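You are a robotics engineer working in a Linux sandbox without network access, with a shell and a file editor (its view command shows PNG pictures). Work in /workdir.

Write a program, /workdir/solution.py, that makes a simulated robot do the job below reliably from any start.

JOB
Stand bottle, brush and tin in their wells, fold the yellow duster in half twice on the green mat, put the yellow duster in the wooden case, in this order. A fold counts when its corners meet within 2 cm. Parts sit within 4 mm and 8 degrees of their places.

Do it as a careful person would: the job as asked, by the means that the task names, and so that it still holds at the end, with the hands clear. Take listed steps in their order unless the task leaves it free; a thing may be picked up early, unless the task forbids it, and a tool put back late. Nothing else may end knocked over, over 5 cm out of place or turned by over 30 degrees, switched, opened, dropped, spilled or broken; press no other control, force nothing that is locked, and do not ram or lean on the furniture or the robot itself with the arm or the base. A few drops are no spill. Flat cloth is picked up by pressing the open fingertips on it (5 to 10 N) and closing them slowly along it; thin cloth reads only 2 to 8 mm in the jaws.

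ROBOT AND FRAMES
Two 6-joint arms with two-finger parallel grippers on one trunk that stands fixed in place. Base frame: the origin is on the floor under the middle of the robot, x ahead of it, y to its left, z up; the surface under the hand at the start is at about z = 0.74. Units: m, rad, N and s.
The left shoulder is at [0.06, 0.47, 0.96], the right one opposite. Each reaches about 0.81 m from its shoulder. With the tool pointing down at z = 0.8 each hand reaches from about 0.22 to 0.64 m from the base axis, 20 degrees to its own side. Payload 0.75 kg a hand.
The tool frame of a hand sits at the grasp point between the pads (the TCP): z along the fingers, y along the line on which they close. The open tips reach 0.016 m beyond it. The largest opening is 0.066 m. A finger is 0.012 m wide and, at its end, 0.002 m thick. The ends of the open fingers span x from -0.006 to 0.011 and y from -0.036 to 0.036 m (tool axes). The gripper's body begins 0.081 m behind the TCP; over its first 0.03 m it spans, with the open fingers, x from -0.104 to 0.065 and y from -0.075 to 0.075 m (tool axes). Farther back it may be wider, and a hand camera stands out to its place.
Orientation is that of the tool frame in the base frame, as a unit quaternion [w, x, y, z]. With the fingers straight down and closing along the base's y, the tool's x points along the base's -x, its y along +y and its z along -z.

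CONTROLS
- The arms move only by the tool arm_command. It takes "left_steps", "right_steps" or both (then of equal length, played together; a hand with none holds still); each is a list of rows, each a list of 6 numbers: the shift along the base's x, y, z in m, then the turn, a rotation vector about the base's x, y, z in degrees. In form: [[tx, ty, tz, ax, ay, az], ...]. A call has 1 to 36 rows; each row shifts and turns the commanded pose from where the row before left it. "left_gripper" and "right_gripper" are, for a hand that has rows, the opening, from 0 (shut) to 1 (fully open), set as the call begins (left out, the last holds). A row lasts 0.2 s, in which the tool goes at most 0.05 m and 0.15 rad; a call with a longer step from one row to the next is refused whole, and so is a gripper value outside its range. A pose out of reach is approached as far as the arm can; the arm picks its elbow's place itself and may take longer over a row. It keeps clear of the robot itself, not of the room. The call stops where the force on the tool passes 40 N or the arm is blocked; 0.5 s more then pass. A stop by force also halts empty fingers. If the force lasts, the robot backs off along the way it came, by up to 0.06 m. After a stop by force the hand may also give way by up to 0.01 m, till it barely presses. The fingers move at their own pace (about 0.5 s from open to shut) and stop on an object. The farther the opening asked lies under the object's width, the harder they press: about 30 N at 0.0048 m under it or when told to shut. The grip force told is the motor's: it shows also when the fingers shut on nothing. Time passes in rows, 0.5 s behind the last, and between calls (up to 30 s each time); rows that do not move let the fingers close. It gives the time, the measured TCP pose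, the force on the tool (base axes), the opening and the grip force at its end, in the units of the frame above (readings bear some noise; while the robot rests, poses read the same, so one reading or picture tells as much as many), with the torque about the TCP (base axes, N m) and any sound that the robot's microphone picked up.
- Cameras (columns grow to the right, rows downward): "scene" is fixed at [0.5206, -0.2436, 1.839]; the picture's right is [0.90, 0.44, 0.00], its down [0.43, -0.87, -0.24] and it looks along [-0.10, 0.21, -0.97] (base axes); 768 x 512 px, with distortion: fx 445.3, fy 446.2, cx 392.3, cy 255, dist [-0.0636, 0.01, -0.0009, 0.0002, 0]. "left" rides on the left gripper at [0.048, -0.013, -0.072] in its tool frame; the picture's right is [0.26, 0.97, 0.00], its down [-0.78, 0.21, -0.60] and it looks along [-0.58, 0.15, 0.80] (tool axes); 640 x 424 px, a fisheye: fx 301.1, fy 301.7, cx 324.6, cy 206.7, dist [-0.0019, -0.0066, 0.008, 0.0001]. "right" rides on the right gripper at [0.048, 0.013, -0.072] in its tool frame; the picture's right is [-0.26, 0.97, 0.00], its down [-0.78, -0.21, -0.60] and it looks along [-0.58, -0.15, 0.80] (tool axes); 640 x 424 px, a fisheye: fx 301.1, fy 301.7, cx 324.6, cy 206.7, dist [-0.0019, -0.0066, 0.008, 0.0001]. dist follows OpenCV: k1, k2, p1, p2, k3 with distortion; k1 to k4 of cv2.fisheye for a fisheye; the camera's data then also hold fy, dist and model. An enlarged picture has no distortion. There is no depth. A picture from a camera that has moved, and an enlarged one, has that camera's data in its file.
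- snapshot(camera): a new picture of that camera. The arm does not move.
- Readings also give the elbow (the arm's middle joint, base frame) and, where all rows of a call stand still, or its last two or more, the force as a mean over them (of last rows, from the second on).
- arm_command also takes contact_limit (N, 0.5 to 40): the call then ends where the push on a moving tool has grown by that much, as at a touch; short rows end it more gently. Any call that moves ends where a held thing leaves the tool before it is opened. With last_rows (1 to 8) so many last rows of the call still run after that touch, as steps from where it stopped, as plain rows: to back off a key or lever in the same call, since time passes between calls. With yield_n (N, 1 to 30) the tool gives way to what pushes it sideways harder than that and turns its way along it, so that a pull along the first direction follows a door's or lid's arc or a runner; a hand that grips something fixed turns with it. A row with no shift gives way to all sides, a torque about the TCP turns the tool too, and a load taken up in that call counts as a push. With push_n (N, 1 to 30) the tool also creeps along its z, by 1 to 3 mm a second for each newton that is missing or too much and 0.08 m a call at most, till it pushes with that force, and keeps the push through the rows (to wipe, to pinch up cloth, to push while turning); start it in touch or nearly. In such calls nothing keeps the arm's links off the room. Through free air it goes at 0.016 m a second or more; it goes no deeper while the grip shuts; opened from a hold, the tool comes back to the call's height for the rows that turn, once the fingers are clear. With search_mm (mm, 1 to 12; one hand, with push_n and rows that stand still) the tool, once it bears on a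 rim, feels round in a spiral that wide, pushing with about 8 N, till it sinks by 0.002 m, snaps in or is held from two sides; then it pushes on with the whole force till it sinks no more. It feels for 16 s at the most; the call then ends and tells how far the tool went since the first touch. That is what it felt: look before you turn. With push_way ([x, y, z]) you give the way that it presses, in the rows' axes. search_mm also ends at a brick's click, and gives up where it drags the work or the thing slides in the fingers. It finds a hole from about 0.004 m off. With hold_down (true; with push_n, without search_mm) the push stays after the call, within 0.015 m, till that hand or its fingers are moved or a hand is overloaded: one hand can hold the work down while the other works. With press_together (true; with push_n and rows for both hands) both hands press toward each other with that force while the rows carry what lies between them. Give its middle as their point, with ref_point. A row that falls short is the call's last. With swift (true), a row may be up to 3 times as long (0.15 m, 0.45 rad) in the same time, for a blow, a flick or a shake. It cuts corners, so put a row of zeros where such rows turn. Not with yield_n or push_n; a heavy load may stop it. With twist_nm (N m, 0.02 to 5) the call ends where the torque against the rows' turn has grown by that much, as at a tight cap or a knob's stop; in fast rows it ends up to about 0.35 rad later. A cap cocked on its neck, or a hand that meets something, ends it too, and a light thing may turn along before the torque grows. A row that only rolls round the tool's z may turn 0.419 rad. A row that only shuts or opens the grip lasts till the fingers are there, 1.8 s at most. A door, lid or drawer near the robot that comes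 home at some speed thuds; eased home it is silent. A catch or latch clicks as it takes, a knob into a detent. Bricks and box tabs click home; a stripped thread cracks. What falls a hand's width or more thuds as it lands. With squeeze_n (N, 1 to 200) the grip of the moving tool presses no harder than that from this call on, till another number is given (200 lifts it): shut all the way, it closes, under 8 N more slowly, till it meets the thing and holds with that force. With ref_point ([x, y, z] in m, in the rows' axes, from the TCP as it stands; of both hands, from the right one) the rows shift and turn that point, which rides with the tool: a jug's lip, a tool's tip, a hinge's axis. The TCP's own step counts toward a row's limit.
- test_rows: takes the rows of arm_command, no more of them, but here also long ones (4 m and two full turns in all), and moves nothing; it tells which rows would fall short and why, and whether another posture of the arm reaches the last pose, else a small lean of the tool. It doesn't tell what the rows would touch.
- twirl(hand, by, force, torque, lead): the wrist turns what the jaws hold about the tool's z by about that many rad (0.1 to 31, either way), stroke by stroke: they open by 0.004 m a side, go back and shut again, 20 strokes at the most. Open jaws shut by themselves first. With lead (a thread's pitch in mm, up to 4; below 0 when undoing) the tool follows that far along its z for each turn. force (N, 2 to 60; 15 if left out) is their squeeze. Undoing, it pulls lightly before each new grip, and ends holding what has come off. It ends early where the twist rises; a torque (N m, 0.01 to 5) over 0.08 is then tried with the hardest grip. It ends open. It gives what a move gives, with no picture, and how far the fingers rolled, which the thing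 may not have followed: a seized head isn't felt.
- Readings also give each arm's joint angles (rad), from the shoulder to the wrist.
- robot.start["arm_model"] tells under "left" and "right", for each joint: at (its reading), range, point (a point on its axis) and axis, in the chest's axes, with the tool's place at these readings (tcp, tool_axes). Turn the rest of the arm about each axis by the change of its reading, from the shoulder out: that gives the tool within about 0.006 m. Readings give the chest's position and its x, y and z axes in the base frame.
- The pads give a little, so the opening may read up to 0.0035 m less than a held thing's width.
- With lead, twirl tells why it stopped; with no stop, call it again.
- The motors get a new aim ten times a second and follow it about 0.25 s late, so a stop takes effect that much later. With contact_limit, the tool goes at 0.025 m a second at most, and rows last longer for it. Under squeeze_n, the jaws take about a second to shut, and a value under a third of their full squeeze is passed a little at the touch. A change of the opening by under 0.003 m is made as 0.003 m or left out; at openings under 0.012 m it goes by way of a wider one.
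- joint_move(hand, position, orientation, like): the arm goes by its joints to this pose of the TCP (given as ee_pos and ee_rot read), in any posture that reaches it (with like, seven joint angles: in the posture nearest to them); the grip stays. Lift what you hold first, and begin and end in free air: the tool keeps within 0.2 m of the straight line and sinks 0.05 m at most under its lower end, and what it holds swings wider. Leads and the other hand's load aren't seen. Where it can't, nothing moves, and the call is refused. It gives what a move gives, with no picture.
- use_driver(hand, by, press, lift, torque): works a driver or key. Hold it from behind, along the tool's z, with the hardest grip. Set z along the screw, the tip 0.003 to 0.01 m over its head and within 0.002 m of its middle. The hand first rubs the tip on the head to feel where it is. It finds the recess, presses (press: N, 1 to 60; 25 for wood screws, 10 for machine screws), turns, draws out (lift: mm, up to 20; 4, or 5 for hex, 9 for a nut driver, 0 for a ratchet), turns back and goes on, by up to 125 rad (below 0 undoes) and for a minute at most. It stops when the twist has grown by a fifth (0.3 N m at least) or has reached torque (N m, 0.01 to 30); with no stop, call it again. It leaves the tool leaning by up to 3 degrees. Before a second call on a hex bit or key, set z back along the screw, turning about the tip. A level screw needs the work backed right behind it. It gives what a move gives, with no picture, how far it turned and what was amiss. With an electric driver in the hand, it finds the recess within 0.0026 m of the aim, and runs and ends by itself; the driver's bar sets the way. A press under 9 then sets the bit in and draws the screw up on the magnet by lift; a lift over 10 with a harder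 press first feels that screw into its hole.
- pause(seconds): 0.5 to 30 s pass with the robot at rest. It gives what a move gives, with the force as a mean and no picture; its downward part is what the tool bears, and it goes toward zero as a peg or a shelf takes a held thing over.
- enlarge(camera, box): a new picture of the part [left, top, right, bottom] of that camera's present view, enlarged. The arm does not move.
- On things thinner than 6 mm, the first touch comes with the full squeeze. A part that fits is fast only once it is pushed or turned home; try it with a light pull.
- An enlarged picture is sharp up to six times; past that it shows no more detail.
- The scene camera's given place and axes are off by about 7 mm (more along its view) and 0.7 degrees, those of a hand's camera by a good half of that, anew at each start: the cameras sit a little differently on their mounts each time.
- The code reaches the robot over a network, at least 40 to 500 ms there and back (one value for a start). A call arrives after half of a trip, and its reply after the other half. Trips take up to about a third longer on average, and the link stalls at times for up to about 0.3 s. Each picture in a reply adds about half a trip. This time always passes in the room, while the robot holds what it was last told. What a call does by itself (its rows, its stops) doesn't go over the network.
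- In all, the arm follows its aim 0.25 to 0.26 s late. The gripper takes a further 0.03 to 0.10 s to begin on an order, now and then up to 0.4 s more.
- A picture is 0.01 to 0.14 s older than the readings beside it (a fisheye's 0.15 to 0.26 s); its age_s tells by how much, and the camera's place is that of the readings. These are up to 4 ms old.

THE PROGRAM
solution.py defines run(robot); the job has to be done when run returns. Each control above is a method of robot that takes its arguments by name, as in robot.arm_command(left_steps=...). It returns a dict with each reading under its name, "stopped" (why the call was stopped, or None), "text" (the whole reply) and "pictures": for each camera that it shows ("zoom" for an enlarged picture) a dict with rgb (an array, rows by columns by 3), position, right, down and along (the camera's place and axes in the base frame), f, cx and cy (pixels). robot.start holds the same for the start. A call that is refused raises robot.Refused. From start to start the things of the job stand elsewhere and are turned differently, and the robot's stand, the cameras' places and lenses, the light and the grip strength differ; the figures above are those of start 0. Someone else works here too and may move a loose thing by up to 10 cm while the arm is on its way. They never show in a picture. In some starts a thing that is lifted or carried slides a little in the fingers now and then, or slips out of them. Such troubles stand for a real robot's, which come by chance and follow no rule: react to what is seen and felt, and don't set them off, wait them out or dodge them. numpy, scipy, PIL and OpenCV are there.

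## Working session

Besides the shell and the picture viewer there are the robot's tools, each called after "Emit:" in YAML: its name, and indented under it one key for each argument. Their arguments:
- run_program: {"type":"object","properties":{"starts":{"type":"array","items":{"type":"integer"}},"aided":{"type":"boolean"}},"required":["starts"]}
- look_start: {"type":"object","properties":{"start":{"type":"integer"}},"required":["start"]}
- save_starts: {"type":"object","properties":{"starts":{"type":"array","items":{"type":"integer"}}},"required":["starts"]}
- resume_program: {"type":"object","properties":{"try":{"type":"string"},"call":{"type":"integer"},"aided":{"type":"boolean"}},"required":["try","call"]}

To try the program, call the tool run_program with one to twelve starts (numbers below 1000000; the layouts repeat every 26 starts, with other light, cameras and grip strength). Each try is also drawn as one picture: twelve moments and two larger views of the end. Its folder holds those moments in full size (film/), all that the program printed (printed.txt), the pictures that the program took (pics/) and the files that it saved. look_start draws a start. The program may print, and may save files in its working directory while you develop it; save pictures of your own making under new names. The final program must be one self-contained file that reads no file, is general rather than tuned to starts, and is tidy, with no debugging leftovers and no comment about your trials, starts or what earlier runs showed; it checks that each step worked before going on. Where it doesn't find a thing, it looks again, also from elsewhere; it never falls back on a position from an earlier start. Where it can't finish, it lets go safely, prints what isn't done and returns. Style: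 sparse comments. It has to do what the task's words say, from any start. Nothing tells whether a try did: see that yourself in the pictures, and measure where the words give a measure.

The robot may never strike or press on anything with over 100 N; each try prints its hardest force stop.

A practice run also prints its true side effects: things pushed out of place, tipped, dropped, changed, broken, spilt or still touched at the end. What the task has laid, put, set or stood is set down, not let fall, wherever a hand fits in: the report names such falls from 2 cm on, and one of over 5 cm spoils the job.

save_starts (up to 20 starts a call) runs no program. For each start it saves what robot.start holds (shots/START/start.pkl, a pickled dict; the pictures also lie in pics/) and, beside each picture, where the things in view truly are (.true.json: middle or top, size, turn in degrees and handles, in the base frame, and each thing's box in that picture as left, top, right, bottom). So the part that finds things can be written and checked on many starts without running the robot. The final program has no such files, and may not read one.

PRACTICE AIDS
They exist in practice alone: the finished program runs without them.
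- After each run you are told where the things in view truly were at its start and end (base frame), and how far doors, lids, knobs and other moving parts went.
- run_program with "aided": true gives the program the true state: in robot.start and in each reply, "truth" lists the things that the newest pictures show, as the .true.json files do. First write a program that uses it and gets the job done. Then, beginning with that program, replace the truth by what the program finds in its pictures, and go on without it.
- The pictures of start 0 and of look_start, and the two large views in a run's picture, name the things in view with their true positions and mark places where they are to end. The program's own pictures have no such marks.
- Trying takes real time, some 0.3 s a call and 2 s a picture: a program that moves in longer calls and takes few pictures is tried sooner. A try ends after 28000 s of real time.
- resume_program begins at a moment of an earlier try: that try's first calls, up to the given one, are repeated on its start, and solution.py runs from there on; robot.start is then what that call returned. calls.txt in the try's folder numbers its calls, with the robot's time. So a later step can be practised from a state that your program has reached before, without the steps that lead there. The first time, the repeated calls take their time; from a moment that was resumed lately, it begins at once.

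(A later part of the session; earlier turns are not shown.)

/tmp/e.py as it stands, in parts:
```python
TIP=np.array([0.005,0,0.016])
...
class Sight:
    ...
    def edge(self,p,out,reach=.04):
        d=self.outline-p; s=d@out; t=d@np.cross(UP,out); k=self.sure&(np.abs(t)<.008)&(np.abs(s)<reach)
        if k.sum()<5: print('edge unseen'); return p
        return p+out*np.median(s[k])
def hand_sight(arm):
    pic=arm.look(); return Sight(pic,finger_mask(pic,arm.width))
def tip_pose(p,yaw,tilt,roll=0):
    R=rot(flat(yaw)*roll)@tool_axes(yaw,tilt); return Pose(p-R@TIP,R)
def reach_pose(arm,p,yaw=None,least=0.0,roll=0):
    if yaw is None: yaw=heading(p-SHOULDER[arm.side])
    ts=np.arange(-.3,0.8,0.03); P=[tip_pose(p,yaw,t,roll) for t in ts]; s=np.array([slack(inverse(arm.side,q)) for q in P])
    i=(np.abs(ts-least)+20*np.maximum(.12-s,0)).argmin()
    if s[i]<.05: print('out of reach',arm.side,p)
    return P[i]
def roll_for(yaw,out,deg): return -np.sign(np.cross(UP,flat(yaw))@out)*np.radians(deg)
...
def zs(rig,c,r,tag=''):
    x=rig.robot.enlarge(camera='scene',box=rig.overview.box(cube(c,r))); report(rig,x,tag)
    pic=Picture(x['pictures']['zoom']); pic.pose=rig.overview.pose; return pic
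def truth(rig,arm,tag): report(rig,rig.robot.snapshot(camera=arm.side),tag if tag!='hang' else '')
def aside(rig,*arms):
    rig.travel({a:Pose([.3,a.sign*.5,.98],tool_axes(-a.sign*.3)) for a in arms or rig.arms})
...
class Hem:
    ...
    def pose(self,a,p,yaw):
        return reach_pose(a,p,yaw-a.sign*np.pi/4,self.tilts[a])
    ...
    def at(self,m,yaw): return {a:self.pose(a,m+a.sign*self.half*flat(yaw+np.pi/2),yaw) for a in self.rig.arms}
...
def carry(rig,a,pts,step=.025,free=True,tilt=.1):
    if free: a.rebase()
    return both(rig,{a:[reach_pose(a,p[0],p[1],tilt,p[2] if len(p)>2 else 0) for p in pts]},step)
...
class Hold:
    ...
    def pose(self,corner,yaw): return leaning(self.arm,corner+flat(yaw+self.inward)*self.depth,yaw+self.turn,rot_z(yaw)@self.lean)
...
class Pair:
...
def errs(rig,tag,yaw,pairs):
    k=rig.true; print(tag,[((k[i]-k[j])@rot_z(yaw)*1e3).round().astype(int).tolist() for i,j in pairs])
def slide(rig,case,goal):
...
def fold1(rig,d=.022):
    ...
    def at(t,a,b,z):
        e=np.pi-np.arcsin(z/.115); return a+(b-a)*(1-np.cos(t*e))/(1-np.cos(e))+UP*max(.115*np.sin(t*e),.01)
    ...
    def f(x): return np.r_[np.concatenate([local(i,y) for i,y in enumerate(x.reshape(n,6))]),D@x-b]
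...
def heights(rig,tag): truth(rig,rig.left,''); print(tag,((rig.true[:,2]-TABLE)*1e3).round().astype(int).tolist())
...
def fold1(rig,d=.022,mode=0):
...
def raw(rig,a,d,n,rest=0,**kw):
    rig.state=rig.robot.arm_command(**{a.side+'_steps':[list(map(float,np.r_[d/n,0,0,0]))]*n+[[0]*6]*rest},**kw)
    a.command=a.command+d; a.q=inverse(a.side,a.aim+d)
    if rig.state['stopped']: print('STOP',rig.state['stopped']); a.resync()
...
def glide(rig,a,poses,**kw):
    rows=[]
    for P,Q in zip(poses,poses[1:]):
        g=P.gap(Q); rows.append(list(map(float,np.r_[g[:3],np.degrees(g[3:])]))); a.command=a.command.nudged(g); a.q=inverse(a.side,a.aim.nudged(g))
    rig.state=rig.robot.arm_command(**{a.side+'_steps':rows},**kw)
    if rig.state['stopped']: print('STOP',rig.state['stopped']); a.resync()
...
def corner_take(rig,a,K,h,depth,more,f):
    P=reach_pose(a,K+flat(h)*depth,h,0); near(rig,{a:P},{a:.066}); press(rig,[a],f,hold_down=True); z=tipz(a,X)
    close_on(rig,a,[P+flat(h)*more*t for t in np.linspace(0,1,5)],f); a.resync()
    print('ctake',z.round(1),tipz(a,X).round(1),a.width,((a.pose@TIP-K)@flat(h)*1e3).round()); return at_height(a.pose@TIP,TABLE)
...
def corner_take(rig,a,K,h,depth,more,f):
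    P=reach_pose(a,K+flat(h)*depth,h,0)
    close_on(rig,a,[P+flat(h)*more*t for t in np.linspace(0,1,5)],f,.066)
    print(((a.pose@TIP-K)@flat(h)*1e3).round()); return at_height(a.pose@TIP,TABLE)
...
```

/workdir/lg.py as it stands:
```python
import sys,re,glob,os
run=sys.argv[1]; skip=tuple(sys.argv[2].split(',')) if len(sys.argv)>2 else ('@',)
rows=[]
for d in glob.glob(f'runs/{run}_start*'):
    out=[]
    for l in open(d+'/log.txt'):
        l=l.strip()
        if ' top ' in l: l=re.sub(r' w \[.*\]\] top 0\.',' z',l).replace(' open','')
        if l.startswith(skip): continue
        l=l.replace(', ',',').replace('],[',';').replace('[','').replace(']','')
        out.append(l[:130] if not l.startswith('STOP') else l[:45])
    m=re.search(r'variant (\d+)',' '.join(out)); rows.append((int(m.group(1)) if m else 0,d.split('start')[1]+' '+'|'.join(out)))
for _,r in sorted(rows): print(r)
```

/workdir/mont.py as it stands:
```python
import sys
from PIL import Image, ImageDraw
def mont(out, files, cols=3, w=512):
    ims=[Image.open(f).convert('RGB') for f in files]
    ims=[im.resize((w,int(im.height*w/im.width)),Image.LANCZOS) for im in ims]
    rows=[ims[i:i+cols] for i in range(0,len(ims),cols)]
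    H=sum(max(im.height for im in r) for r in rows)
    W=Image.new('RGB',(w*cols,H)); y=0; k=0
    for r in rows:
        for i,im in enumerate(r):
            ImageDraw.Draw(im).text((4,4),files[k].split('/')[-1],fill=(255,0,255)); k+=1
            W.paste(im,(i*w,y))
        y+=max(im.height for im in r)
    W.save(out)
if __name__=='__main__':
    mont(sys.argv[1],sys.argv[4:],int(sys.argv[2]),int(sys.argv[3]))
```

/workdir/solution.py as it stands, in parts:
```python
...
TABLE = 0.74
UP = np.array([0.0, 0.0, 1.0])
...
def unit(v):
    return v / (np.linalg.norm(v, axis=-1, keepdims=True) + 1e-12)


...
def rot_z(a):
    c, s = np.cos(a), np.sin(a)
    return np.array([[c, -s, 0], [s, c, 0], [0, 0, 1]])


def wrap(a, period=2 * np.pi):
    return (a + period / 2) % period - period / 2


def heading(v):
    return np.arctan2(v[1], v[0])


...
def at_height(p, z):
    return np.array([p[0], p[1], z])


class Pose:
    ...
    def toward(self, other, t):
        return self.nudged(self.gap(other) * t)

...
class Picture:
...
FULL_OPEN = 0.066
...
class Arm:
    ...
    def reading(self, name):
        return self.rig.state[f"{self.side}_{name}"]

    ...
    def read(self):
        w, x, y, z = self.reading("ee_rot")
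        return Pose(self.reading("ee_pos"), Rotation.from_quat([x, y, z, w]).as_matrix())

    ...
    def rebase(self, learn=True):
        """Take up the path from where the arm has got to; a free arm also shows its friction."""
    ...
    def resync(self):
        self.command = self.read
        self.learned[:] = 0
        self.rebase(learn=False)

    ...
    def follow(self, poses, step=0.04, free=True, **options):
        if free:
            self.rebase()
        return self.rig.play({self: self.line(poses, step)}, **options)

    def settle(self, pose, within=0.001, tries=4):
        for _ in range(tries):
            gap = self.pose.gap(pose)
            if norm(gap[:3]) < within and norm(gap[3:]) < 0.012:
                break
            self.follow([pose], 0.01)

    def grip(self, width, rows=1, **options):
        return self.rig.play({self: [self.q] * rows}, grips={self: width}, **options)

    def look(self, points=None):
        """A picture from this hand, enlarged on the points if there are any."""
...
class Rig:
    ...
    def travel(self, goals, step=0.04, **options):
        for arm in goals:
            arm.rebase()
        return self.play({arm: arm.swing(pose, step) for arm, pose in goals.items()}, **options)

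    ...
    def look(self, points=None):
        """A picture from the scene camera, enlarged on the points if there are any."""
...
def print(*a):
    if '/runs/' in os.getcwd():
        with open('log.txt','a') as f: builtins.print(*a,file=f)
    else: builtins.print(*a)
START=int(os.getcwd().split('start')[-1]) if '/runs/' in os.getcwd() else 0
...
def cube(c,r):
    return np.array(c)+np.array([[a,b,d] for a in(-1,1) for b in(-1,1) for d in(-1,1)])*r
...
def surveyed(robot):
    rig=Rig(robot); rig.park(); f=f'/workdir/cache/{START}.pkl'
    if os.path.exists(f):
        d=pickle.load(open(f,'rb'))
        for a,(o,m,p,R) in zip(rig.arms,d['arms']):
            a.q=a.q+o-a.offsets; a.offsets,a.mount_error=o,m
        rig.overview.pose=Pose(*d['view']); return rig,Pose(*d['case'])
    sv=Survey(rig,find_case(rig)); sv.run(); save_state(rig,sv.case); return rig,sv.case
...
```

```bash
cd /workdir && for r in 022 023 024; do echo == $r; python3 lg.py $r "tip,push,shut,open,moved,w ,hang,FOLD1,retry,strip,F0,z ,CASE" | cut -c1-200; done; f=""; for s in 2 8 10 3 13 22 28 34; do f="$f $(ls runs/024_start$s/pics/*zoom.png | sed -n 4p)"; done; for s in 2 8 10 3; do f="$f $(ls runs/019_start$s/pics/*zoom.png | sed -n 4p)"; done;  python3 mont.py v/a.png 6 250 $f
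```

```text
== 022
10 variant True 0|e1 3,4,3;7,10,1|held z776 0.24 AD 6 BC 14 max 20|FOLD2 z777 0.25 AD 8 BC 16 max 30|e2 8,-2,1;4,-26,15;3,-12,7
13 variant True 0|e1 -5,5,4;7,5,11|held z784 0.24 AD 11 BC 16 max 31|FOLD2 z779 0.24 AD 10 BC 11 max 25|e2 9,6,1;20,-11,9;24,-6,0|STOP stopped in row 5 (left hand): the held t
2 variant False 0|e1 5,-5,5;18,-1,6|held z792 0.21 AD 5 BC 8 max 48|FOLD2 z79 0.21 AD 4 BC 12 max 39|e2 0,4,1;-27,4,11;-37,10,6
22 variant True 1|e1 -14,-4,2;4,5,2|held z789 0.21 AD 14 BC 12 max 41|FOLD2 z778 0.22 AD 19 BC 10 max 27|e2 -7,17,0;6,20,15;3,25,8
3 variant False 1|e1 10,-9,1;11,0,10|held z773 0.21 AD 1 BC 13 max 28|FOLD2 z771 0.22 AD 1 BC 11 max 37|e2 0,0,1;21,-8,30;13,0,30
8 variant True 1|e1 0,-6,3;11,7,1|held z774 0.21 AD 2 BC 14 max 30|FOLD2 z785 0.21 AD 10 BC 15 max 25|e2 5,-9,1;-12,-19,4;-19,-6,6|unseen left
== 023
10 variant anti 0 0.021 0.008|e1 3,6,2;10,-4,2|held z771 0.25 AD 12 BC 7 max 44|e -6,18,25;-10,24,26|FOLD2 z767 0.26 AD 11 BC 10 max 36|e2 11,-1,0;-9,19,19;-10,26,12|WIPED z774 0.29 AD 13 BC 19 max 56
13 variant anti 0 0.015 0.03|e1 12,11,9;7,12,1|held z812 0.24 AD 17 BC 14 max 64|e 12,0,63;0,6,58|FOLD2 z777 0.26 AD 17 BC 47 max 47|e2 16,-4,0;12,32,24;-26,16,2|WIPED z772 0.27 AD 17 BC 64 max 64|e3 
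2 variant anti 0 0.015 0.008|e1 9,0,6;12,5,1|out of reach right 0.543 0.071 0.758 0.1|held z778 0.24 AD 2 BC 11 max 32|e 2,-9,28;-4,0,32|FOLD2 z767 0.33 AD 2 BC 11 max 92|e2 1,-2,0;83,-17,8;89,-25,2|W
22 variant anti 1 0.015 0.03|e1 -28,-18,1;15,-13,9|held z785 0.25 AD 33 BC 3 max 58|e -14,31,44;-17,32,45|FOLD2 z777 0.25 AD 33 BC 20 max 54|e2 -11,31,1;-41,17,21;-53,9,7|WIPED z778 0.32 AD 33 BC 93 m
28 variant anti 0 0.021 0.03|e1 6,-3,12;13,6,1|held z789 0.26 AD 6 BC 85 max 85|e 13,8,49;-57,-21,10|FOLD2 z773 0.26 AD 6 BC 31 max 62|e2 0,-6,1;-32,-15,27;-57,-21,9|WIPED z772 0.26 AD 6 BC 28 max 49|
3 variant anti 1 0.021 0.008|e1 7,4,8;7,7,1|held z775 0.25 AD 10 BC 9 max 44|e -12,1,28;-17,-4,34|FOLD2 z773 0.27 AD 11 BC 42 max 42|e2 10,-3,0;10,30,23;-26,12,13|WIPED z79 0.28 AD 11 BC 61 max 61|e3 
34 variant anti 1 0.021 0.03|e1 16,8,0;10,10,1|held z798 0.27 AD 17 BC 13 max 59|e 4,-7,45;3,-9,58|FOLD2 z771 0.36 AD 17 BC 4 max 84|e2 5,-17,-1;76,28,9;73,26,11|WIPED z764 0.37 AD 10 BC 9 max 83|e3 4
8 variant anti 1 0.015 0.008|e1 1,1,7;7,10,1|held z77 0.26 AD 14 BC 12 max 40|e -6,-1,20;-12,-3,30|FOLD2 z783 0.28 AD 16 BC 21 max 45|e2 16,-1,1;22,10,38;10,-7,43|WIPED z761 0.37 AD 17 BC 7 max 93|e3 
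== 024
10 variant anti 0 0.08|e1 -6,-2,1;12,-5,3|FLIP z785 0.28 AD 9 BC 20 max 90|e2 0,9,2;-78,14,19;-90,10,3|unseen left|FOLD2 z784 0.23 AD 24 BC 56 max 64|e3 23,7,-1;43,23,42;3,-14,29
13 variant anti 0 0.05|e1 14,10,4;3,9,2|FLIP z778 0.28 AD 13 BC 12 max 92|e2 7,-10,4;-29,64,7;-39,70,11|FOLD2 z776 0.26 AD 15 BC 19 max 32|e3 6,-13,0;-4,1,8;6,13,19
2 variant anti 0 0.05|e1 1,-5,3;15,-4,0|FLIP z773 0.27 AD 6 BC 28 max 101|e2 0,6,1;-72,50,27;-90,45,5|unseen left|FOLD2 z766 0.31 AD 5 BC 44 max 58|e3 3,4,1;17,54,11;33,14,1
22 variant anti 1 0.05|e1 -19,-17,7;16,-14,9|FLIP z774 0.3 AD 21 BC 42 max 96|e2 -6,19,6;-19,90,24;-56,72,31|FOLD2 z783 0.24 AD 36 BC 23 max 36|e3 -15,32,5;3,18,14;-15,15,28
28 variant anti 0 0.08|e1 -20,-15,5;14,-3,10|FLIP z783 0.28 AD 18 BC 26 max 145|e2 -5,16,5;-108,66,18;-131,62,6|unseen left|FOLD2 z782 0.27 AD 13 BC 73 max 94|e3 -3,12,2;-75,53,19;-8,26,15
3 variant anti 1 0.08|e1 4,9,6;10,4,6|FLIP z778 0.29 AD 9 BC 52 max 125|e2 7,-3,5;-72,25,33;-117,13,10|unseen left|FOLD2 z775 0.26 AD 7 BC 58 max 58|e3 7,0,0;41,10,29;-17,7,31
34 variant anti 1 0.08|unseen right|e1 13,8,8;16,-1,2|FLIP z774 0.26 AD 15 BC 23 max 143|e2 5,-13,6;-102,53,9;-124,49,4|unseen left|FOLD2 z776 0.2 AD 20 BC 15 max 25|e3 10,-18,0;16,2,15;5,3,4
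8 variant anti 1 0.05|e1 -10,-5,7;12,4,8|FLIP z785 0.29 AD 12 BC 72 max 104|e2 0,11,5;-24,69,33;-90,51,9|unseen left|FOLD2 z782 0.31 AD 11 BC 71 max 87|e3 2,11,0;-15,84,16;-48,22,20
```

View /workdir/v/a.png

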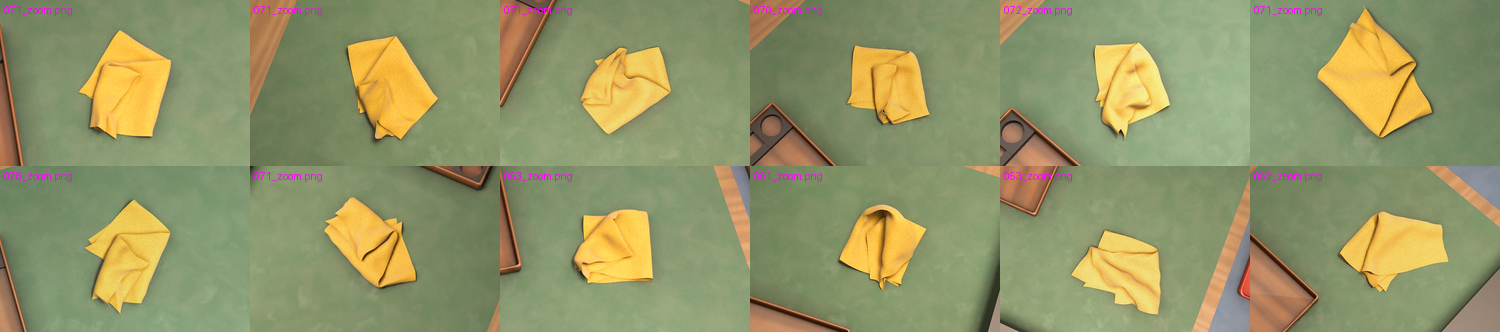

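```bash
cd /workdir && cat > cl8.py <<'E'
def tips(a,inward):
    t=a.pose@np.array([[.0035,s*a.width/2,.016] for s in (1,-1)]); return t[np.argsort(-(t@inward))]
def side_shot(rig,R,p,r=.04):
    pic=Picture(rig.state['pictures']['right']) if 0 else rig.cam
    rig.robot.enlarge(camera=R.side,box=pic.box(cube(p,[r,r,.015])*1.0))
def step_take(rig,a,E,inward,h,outer,inner,depth,roll,lead,film=None,n=6,ramp=0):
    op=outer+inner; at=lambda r:reach_pose(a,E+inward*(inner-op/2),h,0,roll_for(h,-inward,r))+UP*np.sin(np.radians(abs(roll)))*op/2; P=at(roll)
    a.rebase(); a.follow([P+UP*.035,P+UP*.014],.03,grips={a:op}); a.follow([P+UP*.012,P+UP*.004],.004); a.rebase()
    f0=np.array(a.reading('force')); S=a.pose; glide(rig,a,[S.toward(P-UP*depth,t) for t in (0,.33,.67,1,1,1)]); ref=tips(a,inward)[0]@inward; out=[]
    def note():
        t=tips(a,inward); f=np.array(a.reading('force'))-f0; y=a.pose.R[:,1]*np.sign(a.pose.R[:,1]@inward)
        out.append('%d,%d z%.1f r%.1f F%d,%d'%(*((t-E)@inward*1e3).round(),(t[1,2]-TABLE)*1e3,np.degrees(y[2]),f@inward,f[2]))
        if film: film()
    note(); raw(rig,a,inward*lead,2,1)
    for i,w in enumerate(np.linspace(op,0,n+1)[1:]):
        d=inward*(op/n/2*(i<n-1)+.7*np.clip(ref-tips(a,inward)[0]@inward,-.006,.006)); Q=at(roll+ramp/n)
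        glide(rig,a,[P,P.toward(Q,.5)+d/2,Q+d,Q+d],squeeze_n=200,**{a.side+'_gripper':w/FULL_OPEN}); note()
    print('take',' / '.join(out),a.width); a.resync(); return at_height(a.pose@TIP,TABLE)
def flip2(rig,T,p,E,s,v,lat,inner,cut,side=.005,ahead=0):
    L=rig.left; h=heading(v); G=T([0,3]); k0=rig.true
    carry(rig,L,[(p+UP*.015,h)],.008,False,0); truth(rig,L,''); errs(rig,'lift',heading(s),[(0,3),(1,2)]); b=G+v*(lat+side)-s*(inner-cut-ahead); r=(b-p)@s/2
    P=[(p+(b-p)*(1-np.cos(t*np.pi))/2+UP*(.014+(r-.03)*np.sin(t*np.pi)),h) for t in np.linspace(0,1,9)[1:]]
    carry(rig,L,P,.015,True,0); L.settle(reach_pose(L,*P[-1]),.002,2); truth(rig,L,''); errs(rig,'held',heading(s),[(0,3),(1,3),(2,3)])
    L.follow([L.aim+s*.03],.008,grips={L:.066}); L.look(); L.follow([L.aim+s*.02+UP*.008,L.aim+s*.04+UP*.05],.01); aside(rig)
    zs(rig,G+(v-s)*.06,[.11,.11,0],'FOLD2'); errs(rig,'e2',heading(s),[(0,3),(1,3),(2,3)])
def low_drag(rig,T,e1,e2,home,more,z):
    L=rig.left; k=np.array([T(i) for i in range(4)]); m=k.mean(0); d1,d2=(k-m)@e1,(k-m)@e2
    if np.ptp(d1)>.05 or np.ptp(d2)>.05: return
    turn=wrap(-np.pi/2-heading(e1)); R=rot_z(turn); K=m+e1*d1.min()+e2*d2.min(); g0=unit(e1+e2); h=heading(g0)
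    rig.travel({L:reach_pose(L,K+g0*.024,h)+UP*.05},grips={L:.066},rest=1); L.look(); p=corner_take(rig,L,K,h,.024,more,.008); L.look()
    o=home+[-.095,.073,.005]+R@(p-m); t=h+turn
    carry(rig,L,[(p+UP*z,h)],.008,False,0); heights(rig,'z4')
    carry(rig,L,[(o+[.06,-.15,z],h+turn*.2),(o+[.04,-.06,z],h+turn*.7),(o+[.01,-.012,z*.5],t),(o+UP*.01,t)],.015,True,0); L.look()
    L.grip(.04,3); L.look(); L.follow([L.aim-R@g0*.004+UP*.02,L.aim+UP*.06],.01)
    aside(rig,L); zs(rig,home+[-.02,0,0],[.12,.12,0],'CASE'); errs(rig,'e3',np.pi/2,[(0,3),(1,3),(2,3)])
E
sed -n '1,/^def run/p' e22.py | head -n -1 > /tmp/x.py; python3 - <<'E'
s=open('/workdir/e22.py').read(); print(s[:200])
E
cat > e23.py <<'E'
def run(robot):
    rig,case=surveyed(robot); L,R=rig.arms
    V=[2,8,10,3,13,22,28,34,36,29,39,48].index(START)
    depth=[.004,.01][V//6]; roll=[0,3,6][V%3]; inner=[.032,.048][V//3%2]; print('variant',V,depth,roll,inner)
    home=np.array([.46,.33,TABLE]); slide(rig,case,home); aside(rig)
    T,v,s,y,o=fold1(rig,.022,0,.003,0); lat=.04
    s=unit(T([0,3])-T([1,2])); v=np.cross(s,UP); h=heading(v); E=T([1,2])+v*lat
    rig.travel({L:reach_pose(L,E+s*.02,h)+UP*.05,R:tip_pose(E+v*.18+UP*.06,heading(-v),.45)},grips={L:.06,R:.066},rest=1); R.follow([R.aim-UP*.035],rest=1)
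    E=hand_sight(L).edge(E,-s); cut=(T([1,2])-E)@s; cam=R.look(); c=E+s*.022+UP*.012
    box=cam.box(np.array([c+s*a*.045+UP*b*.025 for a in(-1,1) for b in(-1,1)]))
    p=step_take(rig,L,E,s,h,.006,inner,depth,roll,depth*.8,lambda:robot.enlarge(camera='right',box=box))
    R.follow([R.aim+UP*.06]); aside(rig,R)
    flip2(rig,T,p,E,s,v,lat,inner,cut)
    low_drag(rig,T,-s,v,home,.008,.055)
E
cat cl2.py cl3.py cl4.py cl5.py cl6.py cl7.py cl8.py e23.py > /tmp/e.py && ./mk.sh /tmp/e.py; grep -n "^def close_on\|^def corner_take\|^def edge_take" solution.py
```

```text
def run(robot):
    rig,case=surveyed(robot); L,R=rig.arms
    V=[2,8,10,3,13,22,28,34,36,29,39,48].index(START)
    take=([.008,.016][V//6],)+[(2,2),(5,5),(4,12)][V%3]+([.2,.8][V//3%2],); corner=V%2

1041:def edge_take(rig,a,E,inward,h,outer,inner,f,roll,tilt=0,steps=5,roll_end=None):
1084:def edge_take(rig,a,E,inward,h,outer,inner,f,extra=.0007,shift=1,film=False,steps=4):
1109:def edge_take(rig,a,E,inward,h,outer,inner,f,roll=2,shift=.6):
1187:def close_on(rig,a,poses,f):
1191:def edge_take(rig,a,E,inward,h,outer,inner,f,roll,roll2,shift):
1197:def corner_take(rig,a,K,h,depth,more,f):
1230:def close_on(rig,a,poses,depth,op):
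1237:def edge_take(rig,a,E,inward,h,outer,inner,depth,roll,roll2,shift):
1242:def corner_take(rig,a,K,h,depth,more,f):
```

Emit:
run_program:
  starts: [2,8,10,3,13,22,28,34,36,29,39,48]
  aided: true

```text
start 2: the program ran to its end; ended at 105 s after 66 calls; force stops 0; side effects: none; picture: runs/031_start2/film.png
truly, at the start (base frame, m): fluid bottle middle [0.62, 0.411, 0.782], turned -1.0 degrees; record brush middle [0.516, 0.405, 0.759], turned -2.0 degrees; putty tin middle [0.314, 0.382, 0.757], turned -145.0 degrees; yellow duster middle [0.555, -0.097, 0.74], its own corners [[0.384, 0.004, 0.741], [0.474, -0.271, 0.741], [0.717, -0.196, 0.741], [0.627, 0.078, 0.743]], 100% lying open; green mat top [0.435, 0.07, 0.74], turned 90.0 degrees; wooden case top [0.496, 0.21, 0.745], turned -90.0 degrees
truly, at the end (base frame, m): fluid bottle middle [0.62, 0.412, 0.782], turned -3.0 degrees; record brush middle [0.492, 0.45, 0.759], turned 0.0 degrees; putty tin middle [0.309, 0.385, 0.757], turned -137.0 degrees; yellow duster middle [0.453, 0.056, 0.746], its own corners [[0.489, 0.152, 0.743], [0.465, 0.135, 0.758], [0.368, 0.111, 0.743], [0.497, 0.152, 0.741]], 35% lying open; green mat top [0.435, 0.07, 0.74], turned 90.0 degrees; wooden case top [0.43, 0.33, 0.745], turned -90.0 degrees; switch spacer middle [0.475, -0.568, 0.807], turned -90.0 degrees; switch spacer middle [0.475, -0.568, 0.783], turned -90.0 degrees; green wafer middle [0.475, -0.6, 0.795], turned -90.0 degrees; switch spacer middle [0.475, -0.632, 0.807], turned -90.0 degrees; selector base middle [0.475, -0.6, 0.8], turned -90.0 degrees; scrap tray middle [0.49, -0.4, 0.752], turned -90.0 degrees; wooden case middle [0.459, 0.33, 0.755], turned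 -90.0 degrees; new wafer middle [0.45, -0.795, 0.765], turned -90.0 degrees; burnt wafer middle [0.61, -0.61, 0.743], turned -98.0 degrees; scale plate middle [0.545, -0.795, 0.764], turned -90.0 degrees

start 8: the program ran to its end; ended at 95 s after 64 calls; force stops 1, the hardest at 40 N; side effects: none; picture: runs/031_start8/film.png
truly, at the start (base frame, m): fluid bottle middle [0.702, 0.256, 0.782], turned 22.0 degrees; record brush middle [0.578, 0.409, 0.759], turned -168.0 degrees; putty tin middle [0.467, 0.426, 0.757], turned 88.0 degrees; yellow duster middle [0.501, -0.119, 0.74], its own corners [[0.337, -0.006, 0.741], [0.408, -0.287, 0.741], [0.655, -0.23, 0.741], [0.584, 0.051, 0.743]], 100% lying open; green mat top [0.435, 0.07, 0.74], turned 90.0 degrees; wooden case top [0.496, 0.21, 0.745], turned -90.0 degrees; wooden case middle [0.525, 0.21, 0.755], turned -90.0 degrees
truly, at the end (base frame, m): fluid bottle middle [0.702, 0.256, 0.782], turned 22.0 degrees; record brush middle [0.549, 0.49, 0.759], turned -176.0 degrees; putty tin middle [0.452, 0.485, 0.757], turned 45.0 degrees; yellow duster middle [0.511, 0.026, 0.745], its own corners [[0.517, 0.114, 0.742], [0.57, 0.108, 0.75], [0.523, 0.089, 0.746], [0.537, 0.104, 0.741]], 30% lying open; green mat top [0.435, 0.07, 0.74], turned 90.0 degrees; wooden case top [0.414, 0.355, 0.745], turned -85.0 degrees; switch spacer middle [0.475, -0.568, 0.807], turned -90.0 degrees; switch spacer middle [0.475, -0.568, 0.783], turned -90.0 degrees; green wafer middle [0.475, -0.6, 0.795], turned -90.0 degrees; wooden case middle [0.443, 0.358, 0.755], turned -85.0 degrees; selector base middle [0.475, -0.6, 0.8], turned -90.0 degrees; scrap tray middle [0.49,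 -0.4, 0.752], turned -90.0 degrees; new wafer middle [0.45, -0.795, 0.765], turned -90.0 degrees; burnt wafer middle [0.61, -0.61, 0.743], turned -98.0 degrees; scale plate middle [0.545, -0.795, 0.764], turned -90.0 degrees

start 10: the program ran to its end; ended at 111 s after 66 calls; force stops 0; side effects: none; picture: runs/031_start10/film.png
truly, at the start (base frame, m): fluid bottle middle [0.644, 0.43, 0.782], turned 54.0 degrees; record brush middle [0.479, 0.422, 0.759], turned 15.0 degrees; putty tin middle [0.575, 0.385, 0.757], turned -39.0 degrees; yellow duster middle [0.55, -0.104, 0.74], its own corners [[0.44, 0.063, 0.741], [0.401, -0.224, 0.741], [0.651, -0.264, 0.741], [0.691, 0.022, 0.743]], 100% lying open; green mat top [0.435, 0.07, 0.74], turned 90.0 degrees; wooden case top [0.496, 0.21, 0.745], turned -90.0 degrees; wooden case middle [0.525, 0.21, 0.755], turned -90.0 degrees
truly, at the end (base frame, m): fluid bottle middle [0.644, 0.43, 0.782], turned 54.0 degrees; record brush middle [0.475, 0.439, 0.759], turned -1.0 degrees; putty tin middle [0.561, 0.443, 0.757], turned -94.0 degrees; yellow duster middle [0.445, 0.022, 0.745], its own corners [[0.474, 0.118, 0.744], [0.473, 0.107, 0.754], [0.333, 0.065, 0.741], [0.483, 0.118, 0.741]], 37% lying open; green mat top [0.435, 0.07, 0.74], turned 90.0 degrees; wooden case top [0.431, 0.32, 0.745], turned -91.0 degrees; switch spacer middle [0.475, -0.568, 0.807], turned -90.0 degrees; switch spacer middle [0.475, -0.568, 0.783], turned -90.0 degrees; green wafer middle [0.475, -0.6, 0.795], turned -90.0 degrees; switch spacer middle [0.475, -0.632, 0.807], turned -90.0 degrees; selector base middle [0.475, -0.6, 0.8], turned -90.0 degrees; scrap tray middle [0.49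, -0.4, 0.752], turned -90.0 degrees; wooden case middle [0.46, 0.32, 0.755], turned -91.0 degrees; new wafer middle [0.45, -0.795, 0.765], turned -90.0 degrees; burnt wafer middle [0.61, -0.61, 0.743], turned -98.0 degrees; scale plate middle [0.545, -0.795, 0.764], turned -90.0 degrees

start 3: the program ran to its end; ended at 123 s after 65 calls; force stops 0; side effects: none; picture: runs/031_start3/film.png
truly, at the start (base frame, m): fluid bottle middle [0.598, 0.371, 0.782], turned 158.0 degrees; record brush middle [0.685, 0.352, 0.759], turned 141.0 degrees; putty tin middle [0.308, 0.308, 0.757], turned 151.0 degrees; yellow duster middle [0.498, -0.175, 0.74], its own corners [[0.372, -0.02, 0.741], [0.362, -0.309, 0.741], [0.615, -0.323, 0.741], [0.625, -0.035, 0.743]], 100% lying open; green mat top [0.435, 0.02, 0.74], turned 90.0 degrees; wooden case top [0.496, 0.16, 0.745], turned -90.0 degrees
truly, at the end (base frame, m): fluid bottle middle [0.586, 0.442, 0.782], turned 99.0 degrees; record brush middle [0.685, 0.352, 0.759], turned 141.0 degrees; putty tin middle [0.306, 0.309, 0.757], turned 153.0 degrees; yellow duster middle [0.5, 0.097, 0.754], its own corners [[0.506, 0.191, 0.741], [0.432, 0.175, 0.742], [0.488, -0.01, 0.741], [0.506, 0.158, 0.756]], 34% lying open; green mat top [0.435, 0.02, 0.74], turned 90.0 degrees; wooden case top [0.427, 0.323, 0.745], turned -91.0 degrees; switch spacer middle [0.475, -0.618, 0.807], turned -90.0 degrees; switch spacer middle [0.475, -0.618, 0.783], turned -90.0 degrees; green wafer middle [0.475, -0.65, 0.795], turned -90.0 degrees; switch spacer middle [0.475, -0.682, 0.807], turned -90.0 degrees; scrap tray middle [0.49, -0.45, 0.752], turned -90.0 degrees; selector base middle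 [0.475, -0.65, 0.8], turned -90.0 degrees; wooden case middle [0.456, 0.323, 0.755], turned -91.0 degrees; burnt wafer middle [0.61, -0.66, 0.743], turned -98.0 degrees; new wafer middle [0.45, -0.845, 0.765], turned -90.0 degrees

start 13: the program ran to its end; ended at 158 s after 81 calls; force stops 0; side effects: none; picture: runs/031_start13/film.png
truly, at the start (base frame, m): fluid bottle middle [0.661, 0.303, 0.782], turned -94.0 degrees; record brush middle [0.467, 0.367, 0.759], turned -27.0 degrees; putty tin middle [0.346, 0.286, 0.757], turned -169.0 degrees; yellow duster middle [0.499, -0.167, 0.74], its own corners [[0.367, -0.018, 0.741], [0.369, -0.307, 0.741], [0.622, -0.31, 0.741], [0.62, -0.021, 0.743]], 100% lying open; green mat top [0.435, 0.02, 0.74], turned 90.0 degrees; wooden case top [0.496, 0.16, 0.745], turned -90.0 degrees; wooden case middle [0.525, 0.16, 0.755], turned -90.0 degrees
truly, at the end (base frame, m): fluid bottle middle [0.661, 0.303, 0.782], turned -94.0 degrees; record brush middle [0.436, 0.473, 0.759], turned -23.0 degrees; putty tin middle [0.308, 0.3, 0.757], turned -125.0 degrees; yellow duster middle [0.419, 0.32, 0.753], its own corners [[0.39, 0.421, 0.763], [0.379, 0.391, 0.769], [0.376, 0.376, 0.768], [0.384, 0.406, 0.751]], 24% lying open; green mat top [0.435, 0.02, 0.74], turned 90.0 degrees; wooden case top [0.429, 0.324, 0.745], turned -90.0 degrees; switch spacer middle [0.475, -0.618, 0.807], turned -90.0 degrees; switch spacer middle [0.475, -0.618, 0.783], turned -90.0 degrees; green wafer middle [0.475, -0.65, 0.795], turned -90.0 degrees; switch spacer middle [0.475, -0.682, 0.807], turned -90.0 degrees; scrap tray middle [0.49, -0.45, 0.752], turned -90.0 degrees; selector base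 middle [0.475, -0.65, 0.8], turned -90.0 degrees; wooden case middle [0.458, 0.324, 0.755], turned -90.0 degrees; burnt wafer middle [0.61, -0.66, 0.743], turned -98.0 degrees; new wafer middle [0.45, -0.845, 0.765], turned -90.0 degrees

start 22: the program ran to its end; ended at 127 s after 82 calls; force stops 0; side effects: none; picture: runs/031_start22/film.png
truly, at the start (base frame, m): fluid bottle middle [0.701, 0.239, 0.782], turned -169.0 degrees; record brush middle [0.372, 0.361, 0.759], turned 133.0 degrees; putty tin middle [0.455, 0.34, 0.757], turned 44.0 degrees; yellow duster middle [0.549, -0.145, 0.74], its own corners [[0.435, 0.018, 0.741], [0.403, -0.27, 0.741], [0.655, -0.303, 0.741], [0.686, -0.015, 0.743]], 100% lying open; green mat top [0.435, 0.02, 0.74], turned 90.0 degrees; wooden case top [0.496, 0.16, 0.745], turned -90.0 degrees; wooden case middle [0.525, 0.16, 0.755], turned -90.0 degrees
truly, at the end (base frame, m): fluid bottle middle [0.701, 0.239, 0.782], turned -169.0 degrees; record brush middle [0.329, 0.465, 0.759], turned 147.0 degrees; putty tin middle [0.419, 0.474, 0.757], turned 24.0 degrees; yellow duster middle [0.424, 0.325, 0.753], its own corners [[0.378, 0.407, 0.773], [0.386, 0.384, 0.771], [0.385, 0.373, 0.759], [0.375, 0.394, 0.75]], 27% lying open; green mat top [0.435, 0.02, 0.74], turned 90.0 degrees; wooden case top [0.433, 0.324, 0.745], turned -91.0 degrees; scrap tray middle [0.49, -0.45, 0.752], turned -90.0 degrees; selector base middle [0.475, -0.65, 0.8], turned -90.0 degrees; wooden case middle [0.462, 0.324, 0.755], turned -91.0 degrees; burnt wafer middle [0.61, -0.66, 0.743], turned -98.0 degrees; new wafer middle [0.45, -0.845, 0.765], turned -90.0 degrees

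start 28: the program ran to its end; ended at 104 s after 66 calls; force stops 0; side effects: none; picture: runs/031_start28/film.png
truly, at the start (base frame, m): fluid bottle middle [0.62, 0.411, 0.782], turned -1.0 degrees; record brush middle [0.516, 0.405, 0.759], turned -2.0 degrees; putty tin middle [0.314, 0.382, 0.757], turned -145.0 degrees; yellow duster middle [0.555, -0.097, 0.74], its own corners [[0.384, 0.004, 0.741], [0.474, -0.27, 0.741], [0.717, -0.196, 0.741], [0.627, 0.078, 0.743]], 100% lying open; green mat top [0.435, 0.07, 0.74], turned 90.0 degrees; wooden case top [0.496, 0.21, 0.745], turned -90.0 degrees; wooden case middle [0.525, 0.21, 0.755], turned -90.0 degrees
truly, at the end (base frame, m): fluid bottle middle [0.62, 0.411, 0.782], turned -1.0 degrees; record brush middle [0.494, 0.449, 0.759], turned -1.0 degrees; putty tin middle [0.306, 0.385, 0.757], turned -135.0 degrees; yellow duster middle [0.461, 0.038, 0.745], its own corners [[0.5, 0.135, 0.744], [0.503, 0.112, 0.754], [0.348, 0.086, 0.741], [0.495, 0.125, 0.741]], 38% lying open; green mat top [0.435, 0.07, 0.74], turned 90.0 degrees; wooden case top [0.427, 0.33, 0.745], turned -91.0 degrees; switch spacer middle [0.475, -0.568, 0.807], turned -90.0 degrees; switch spacer middle [0.475, -0.568, 0.783], turned -90.0 degrees; green wafer middle [0.475, -0.6, 0.795], turned -90.0 degrees; switch spacer middle [0.475, -0.632, 0.807], turned -90.0 degrees; selector base middle [0.475, -0.6, 0.8], turned -90.0 degrees; scrap tray middle [0.49, -0.4, 0.752], turned -90.0 degrees; wooden case middle [0.456, 0.329, 0.755], turned -91.0 degrees; new wafer middle [0.45, -0.795, 0.765], turned -90.0 degrees; burnt wafer middle [0.61, -0.61, 0.743], turned -98.0 degrees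; scale plate middle [0.545, -0.795, 0.764], turned -90.0 degrees

start 34: the program ran to its end; ended at 129 s after 91 calls; force stops 4, the hardest at 47 N; side effects: none; picture: runs/031_start34/film.png
truly, at the start (base frame, m): fluid bottle middle [0.702, 0.256, 0.782], turned 22.0 degrees; record brush middle [0.578, 0.409, 0.759], turned -168.0 degrees; putty tin middle [0.467, 0.426, 0.757], turned 88.0 degrees; yellow duster middle [0.501, -0.119, 0.74], its own corners [[0.337, -0.006, 0.741], [0.408, -0.287, 0.741], [0.655, -0.23, 0.741], [0.584, 0.051, 0.743]], 100% lying open; green mat top [0.435, 0.07, 0.74], turned 90.0 degrees; wooden case top [0.496, 0.21, 0.745], turned -90.0 degrees; wooden case middle [0.525, 0.21, 0.755], turned -90.0 degrees
truly, at the end (base frame, m): fluid bottle middle [0.702, 0.256, 0.782], turned 22.0 degrees; record brush middle [0.566, 0.439, 0.759], turned 179.0 degrees; putty tin middle [0.464, 0.446, 0.757], turned 76.0 degrees; yellow duster middle [0.432, 0.275, 0.756], its own corners [[0.473, 0.215, 0.746], [0.37, 0.409, 0.754], [0.355, 0.402, 0.755], [0.455, 0.197, 0.741]], 41% lying open; green mat top [0.435, 0.07, 0.74], turned 90.0 degrees; wooden case top [0.435, 0.322, 0.745], turned -91.0 degrees; switch spacer middle [0.475, -0.568, 0.807], turned -90.0 degrees; switch spacer middle [0.475, -0.568, 0.783], turned -90.0 degrees; green wafer middle [0.475, -0.6, 0.795], turned -90.0 degrees; selector base middle [0.475, -0.6, 0.8], turned -90.0 degrees; scrap tray middle [0.49, -0.4, 0.752], turned -90.0 degrees; wooden case middle [0.464, 0.321, 0.755], turned -91.0 degrees; new wafer middle [0.45, -0.795, 0.765], turned -90.0 degrees; burnt wafer middle [0.61, -0.61, 0.743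], turned -98.0 degrees

start 36: the program ran to its end; ended at 118 s after 66 calls; force stops 0; side effects: none; picture: runs/031_start36/film.png
truly, at the start (base frame, m): fluid bottle middle [0.644, 0.43, 0.782], turned 54.0 degrees; record brush middle [0.479, 0.422, 0.759], turned 15.0 degrees; putty tin middle [0.575, 0.385, 0.757], turned -39.0 degrees; yellow duster middle [0.55, -0.104, 0.74], its own corners [[0.44, 0.063, 0.741], [0.401, -0.224, 0.741], [0.651, -0.264, 0.741], [0.691, 0.022, 0.743]], 100% lying open; green mat top [0.435, 0.07, 0.74], turned 90.0 degrees; wooden case top [0.496, 0.21, 0.745], turned -90.0 degrees; wooden case middle [0.525, 0.21, 0.755], turned -90.0 degrees
truly, at the end (base frame, m): fluid bottle middle [0.644, 0.43, 0.782], turned 54.0 degrees; record brush middle [0.475, 0.438, 0.759], turned -1.0 degrees; putty tin middle [0.564, 0.442, 0.757], turned -89.0 degrees; yellow duster middle [0.437, 0.022, 0.745], its own corners [[0.468, 0.124, 0.744], [0.481, 0.101, 0.753], [0.303, 0.028, 0.741], [0.477, 0.122, 0.741]], 38% lying open; green mat top [0.435, 0.07, 0.74], turned 90.0 degrees; wooden case top [0.428, 0.319, 0.745], turned -91.0 degrees; switch spacer middle [0.475, -0.568, 0.807], turned -90.0 degrees; switch spacer middle [0.475, -0.568, 0.783], turned -90.0 degrees; green wafer middle [0.475, -0.6, 0.795], turned -90.0 degrees; selector base middle [0.475, -0.6, 0.8], turned -90.0 degrees; scrap tray middle [0.49, -0.4, 0.752], turned -90.0 degrees; wooden case middle [0.457, 0.319, 0.755], turned -91.0 degrees; new wafer middle [0.45, -0.795, 0.765], turned -90.0 degrees; burnt wafer middle [0.61, -0.61, 0.743], turned -98.0 degrees; scale plate middle [0.545, -0.795, 0.764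], turned -90.0 degrees

start 29: the program ran to its end; ended at 108 s after 66 calls; force stops 0; side effects: none; picture: runs/031_start29/film.png
truly, at the start (base frame, m): fluid bottle middle [0.598, 0.371, 0.782], turned 158.0 degrees; record brush middle [0.685, 0.352, 0.759], turned 141.0 degrees; putty tin middle [0.308, 0.308, 0.757], turned 151.0 degrees; yellow duster middle [0.498, -0.175, 0.74], its own corners [[0.372, -0.02, 0.741], [0.362, -0.309, 0.741], [0.615, -0.323, 0.741], [0.625, -0.035, 0.743]], 100% lying open; green mat top [0.435, 0.02, 0.74], turned 90.0 degrees; wooden case top [0.496, 0.16, 0.745], turned -90.0 degrees
truly, at the end (base frame, m): fluid bottle middle [0.585, 0.466, 0.782], turned 64.0 degrees; record brush middle [0.685, 0.352, 0.759], turned 141.0 degrees; putty tin middle [0.299, 0.311, 0.757], turned 157.0 degrees; yellow duster middle [0.475, 0.101, 0.745], its own corners [[0.512, 0.192, 0.741], [0.521, 0.19, 0.753], [0.346, 0.14, 0.741], [0.506, 0.192, 0.741]], 39% lying open; green mat top [0.435, 0.02, 0.74], turned 90.0 degrees; wooden case top [0.417, 0.349, 0.745], turned -85.0 degrees; switch spacer middle [0.475, -0.618, 0.807], turned -90.0 degrees; wooden case middle [0.446, 0.352, 0.755], turned -85.0 degrees; switch spacer middle [0.475, -0.618, 0.783], turned -90.0 degrees; green wafer middle [0.475, -0.65, 0.795], turned -90.0 degrees; switch spacer middle [0.475, -0.682, 0.807], turned -90.0 degrees; scrap tray middle [0.49, -0.45, 0.752], turned -90.0 degrees; selector base middle [0.475, -0.65, 0.8], turned -90.0 degrees; burnt wafer middle [0.61, -0.66, 0.743], turned -98.0 degrees; new wafer middle [0.45, -0.845, 0.765], turned -90.0 degrees

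start 39: the program ran to its end; ended at 119 s after 82 calls; force stops 1, the hardest at 40 N; side effects: none; picture: runs/031_start39/film.png
truly, at the start (base frame, m): fluid bottle middle [0.661, 0.303, 0.782], turned -94.0 degrees; record brush middle [0.467, 0.367, 0.759], turned -27.0 degrees; putty tin middle [0.346, 0.286, 0.757], turned -169.0 degrees; yellow duster middle [0.499, -0.167, 0.74], its own corners [[0.367, -0.018, 0.741], [0.369, -0.307, 0.741], [0.622, -0.31, 0.741], [0.62, -0.021, 0.743]], 100% lying open; green mat top [0.435, 0.02, 0.74], turned 90.0 degrees; wooden case top [0.496, 0.16, 0.745], turned -90.0 degrees; wooden case middle [0.525, 0.16, 0.755], turned -90.0 degrees
truly, at the end (base frame, m): fluid bottle middle [0.661, 0.303, 0.782], turned -94.0 degrees; record brush middle [0.436, 0.474, 0.759], turned -23.0 degrees; putty tin middle [0.309, 0.304, 0.757], turned -110.0 degrees; yellow duster middle [0.404, 0.301, 0.761], its own corners [[0.37, 0.404, 0.746], [0.383, 0.412, 0.758], [0.347, 0.376, 0.766], [0.48, 0.207, 0.765]], 30% lying open; green mat top [0.435, 0.02, 0.74], turned 90.0 degrees; wooden case top [0.43, 0.324, 0.745], turned -90.0 degrees; switch spacer middle [0.475, -0.618, 0.807], turned -90.0 degrees; switch spacer middle [0.475, -0.618, 0.783], turned -90.0 degrees; green wafer middle [0.475, -0.65, 0.795], turned -90.0 degrees; switch spacer middle [0.475, -0.682, 0.807], turned -90.0 degrees; scrap tray middle [0.49, -0.45, 0.752], turned -90.0 degrees; selector base middle [0.475, -0.65, 0.8], turned -90.0 degrees; wooden case middle [0.459, 0.324, 0.755], turned -90.0 degrees; burnt wafer middle [0.61, -0.66, 0.743], turned -98.0 degrees; new wafer middle [0.45, -0.845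, 0.765], turned -90.0 degrees

start 48: the program ran to its end; ended at 134 s after 82 calls; force stops 1, the hardest at 40 N; side effects: none; picture: runs/031_start48/film.png
truly, at the start (base frame, m): fluid bottle middle [0.701, 0.239, 0.782], turned -169.0 degrees; record brush middle [0.372, 0.361, 0.759], turned 133.0 degrees; putty tin middle [0.455, 0.34, 0.757], turned 44.0 degrees; yellow duster middle [0.549, -0.145, 0.74], its own corners [[0.435, 0.018, 0.741], [0.403, -0.27, 0.741], [0.655, -0.303, 0.741], [0.686, -0.015, 0.743]], 100% lying open; green mat top [0.435, 0.02, 0.74], turned 90.0 degrees; wooden case top [0.496, 0.16, 0.745], turned -90.0 degrees; wooden case middle [0.525, 0.16, 0.755], turned -90.0 degrees
truly, at the end (base frame, m): fluid bottle middle [0.701, 0.239, 0.782], turned -169.0 degrees; record brush middle [0.329, 0.467, 0.759], turned 140.0 degrees; putty tin middle [0.519, 0.447, 0.757], turned -1.0 degrees; yellow duster middle [0.357, 0.424, 0.779], its own corners [[0.267, 0.512, 0.802], [0.323, 0.5, 0.78], [0.326, 0.494, 0.808], [0.314, 0.4, 0.781]], 24% lying open; green mat top [0.435, 0.02, 0.74], turned 90.0 degrees; wooden case top [0.43, 0.323, 0.745], turned -91.0 degrees; green wafer middle [0.475, -0.65, 0.795], turned -90.0 degrees; switch spacer middle [0.475, -0.682, 0.807], turned -90.0 degrees; scrap tray middle [0.49, -0.45, 0.752], turned -90.0 degrees; selector base middle [0.475, -0.65, 0.8], turned -90.0 degrees; wooden case middle [0.459, 0.323, 0.755], turned -91.0 degrees; burnt wafer middle [0.61, -0.66, 0.743], turned -98.0 degrees; new wafer middle [0.45, -0.845, 0.765], turned -90.0 degrees
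```

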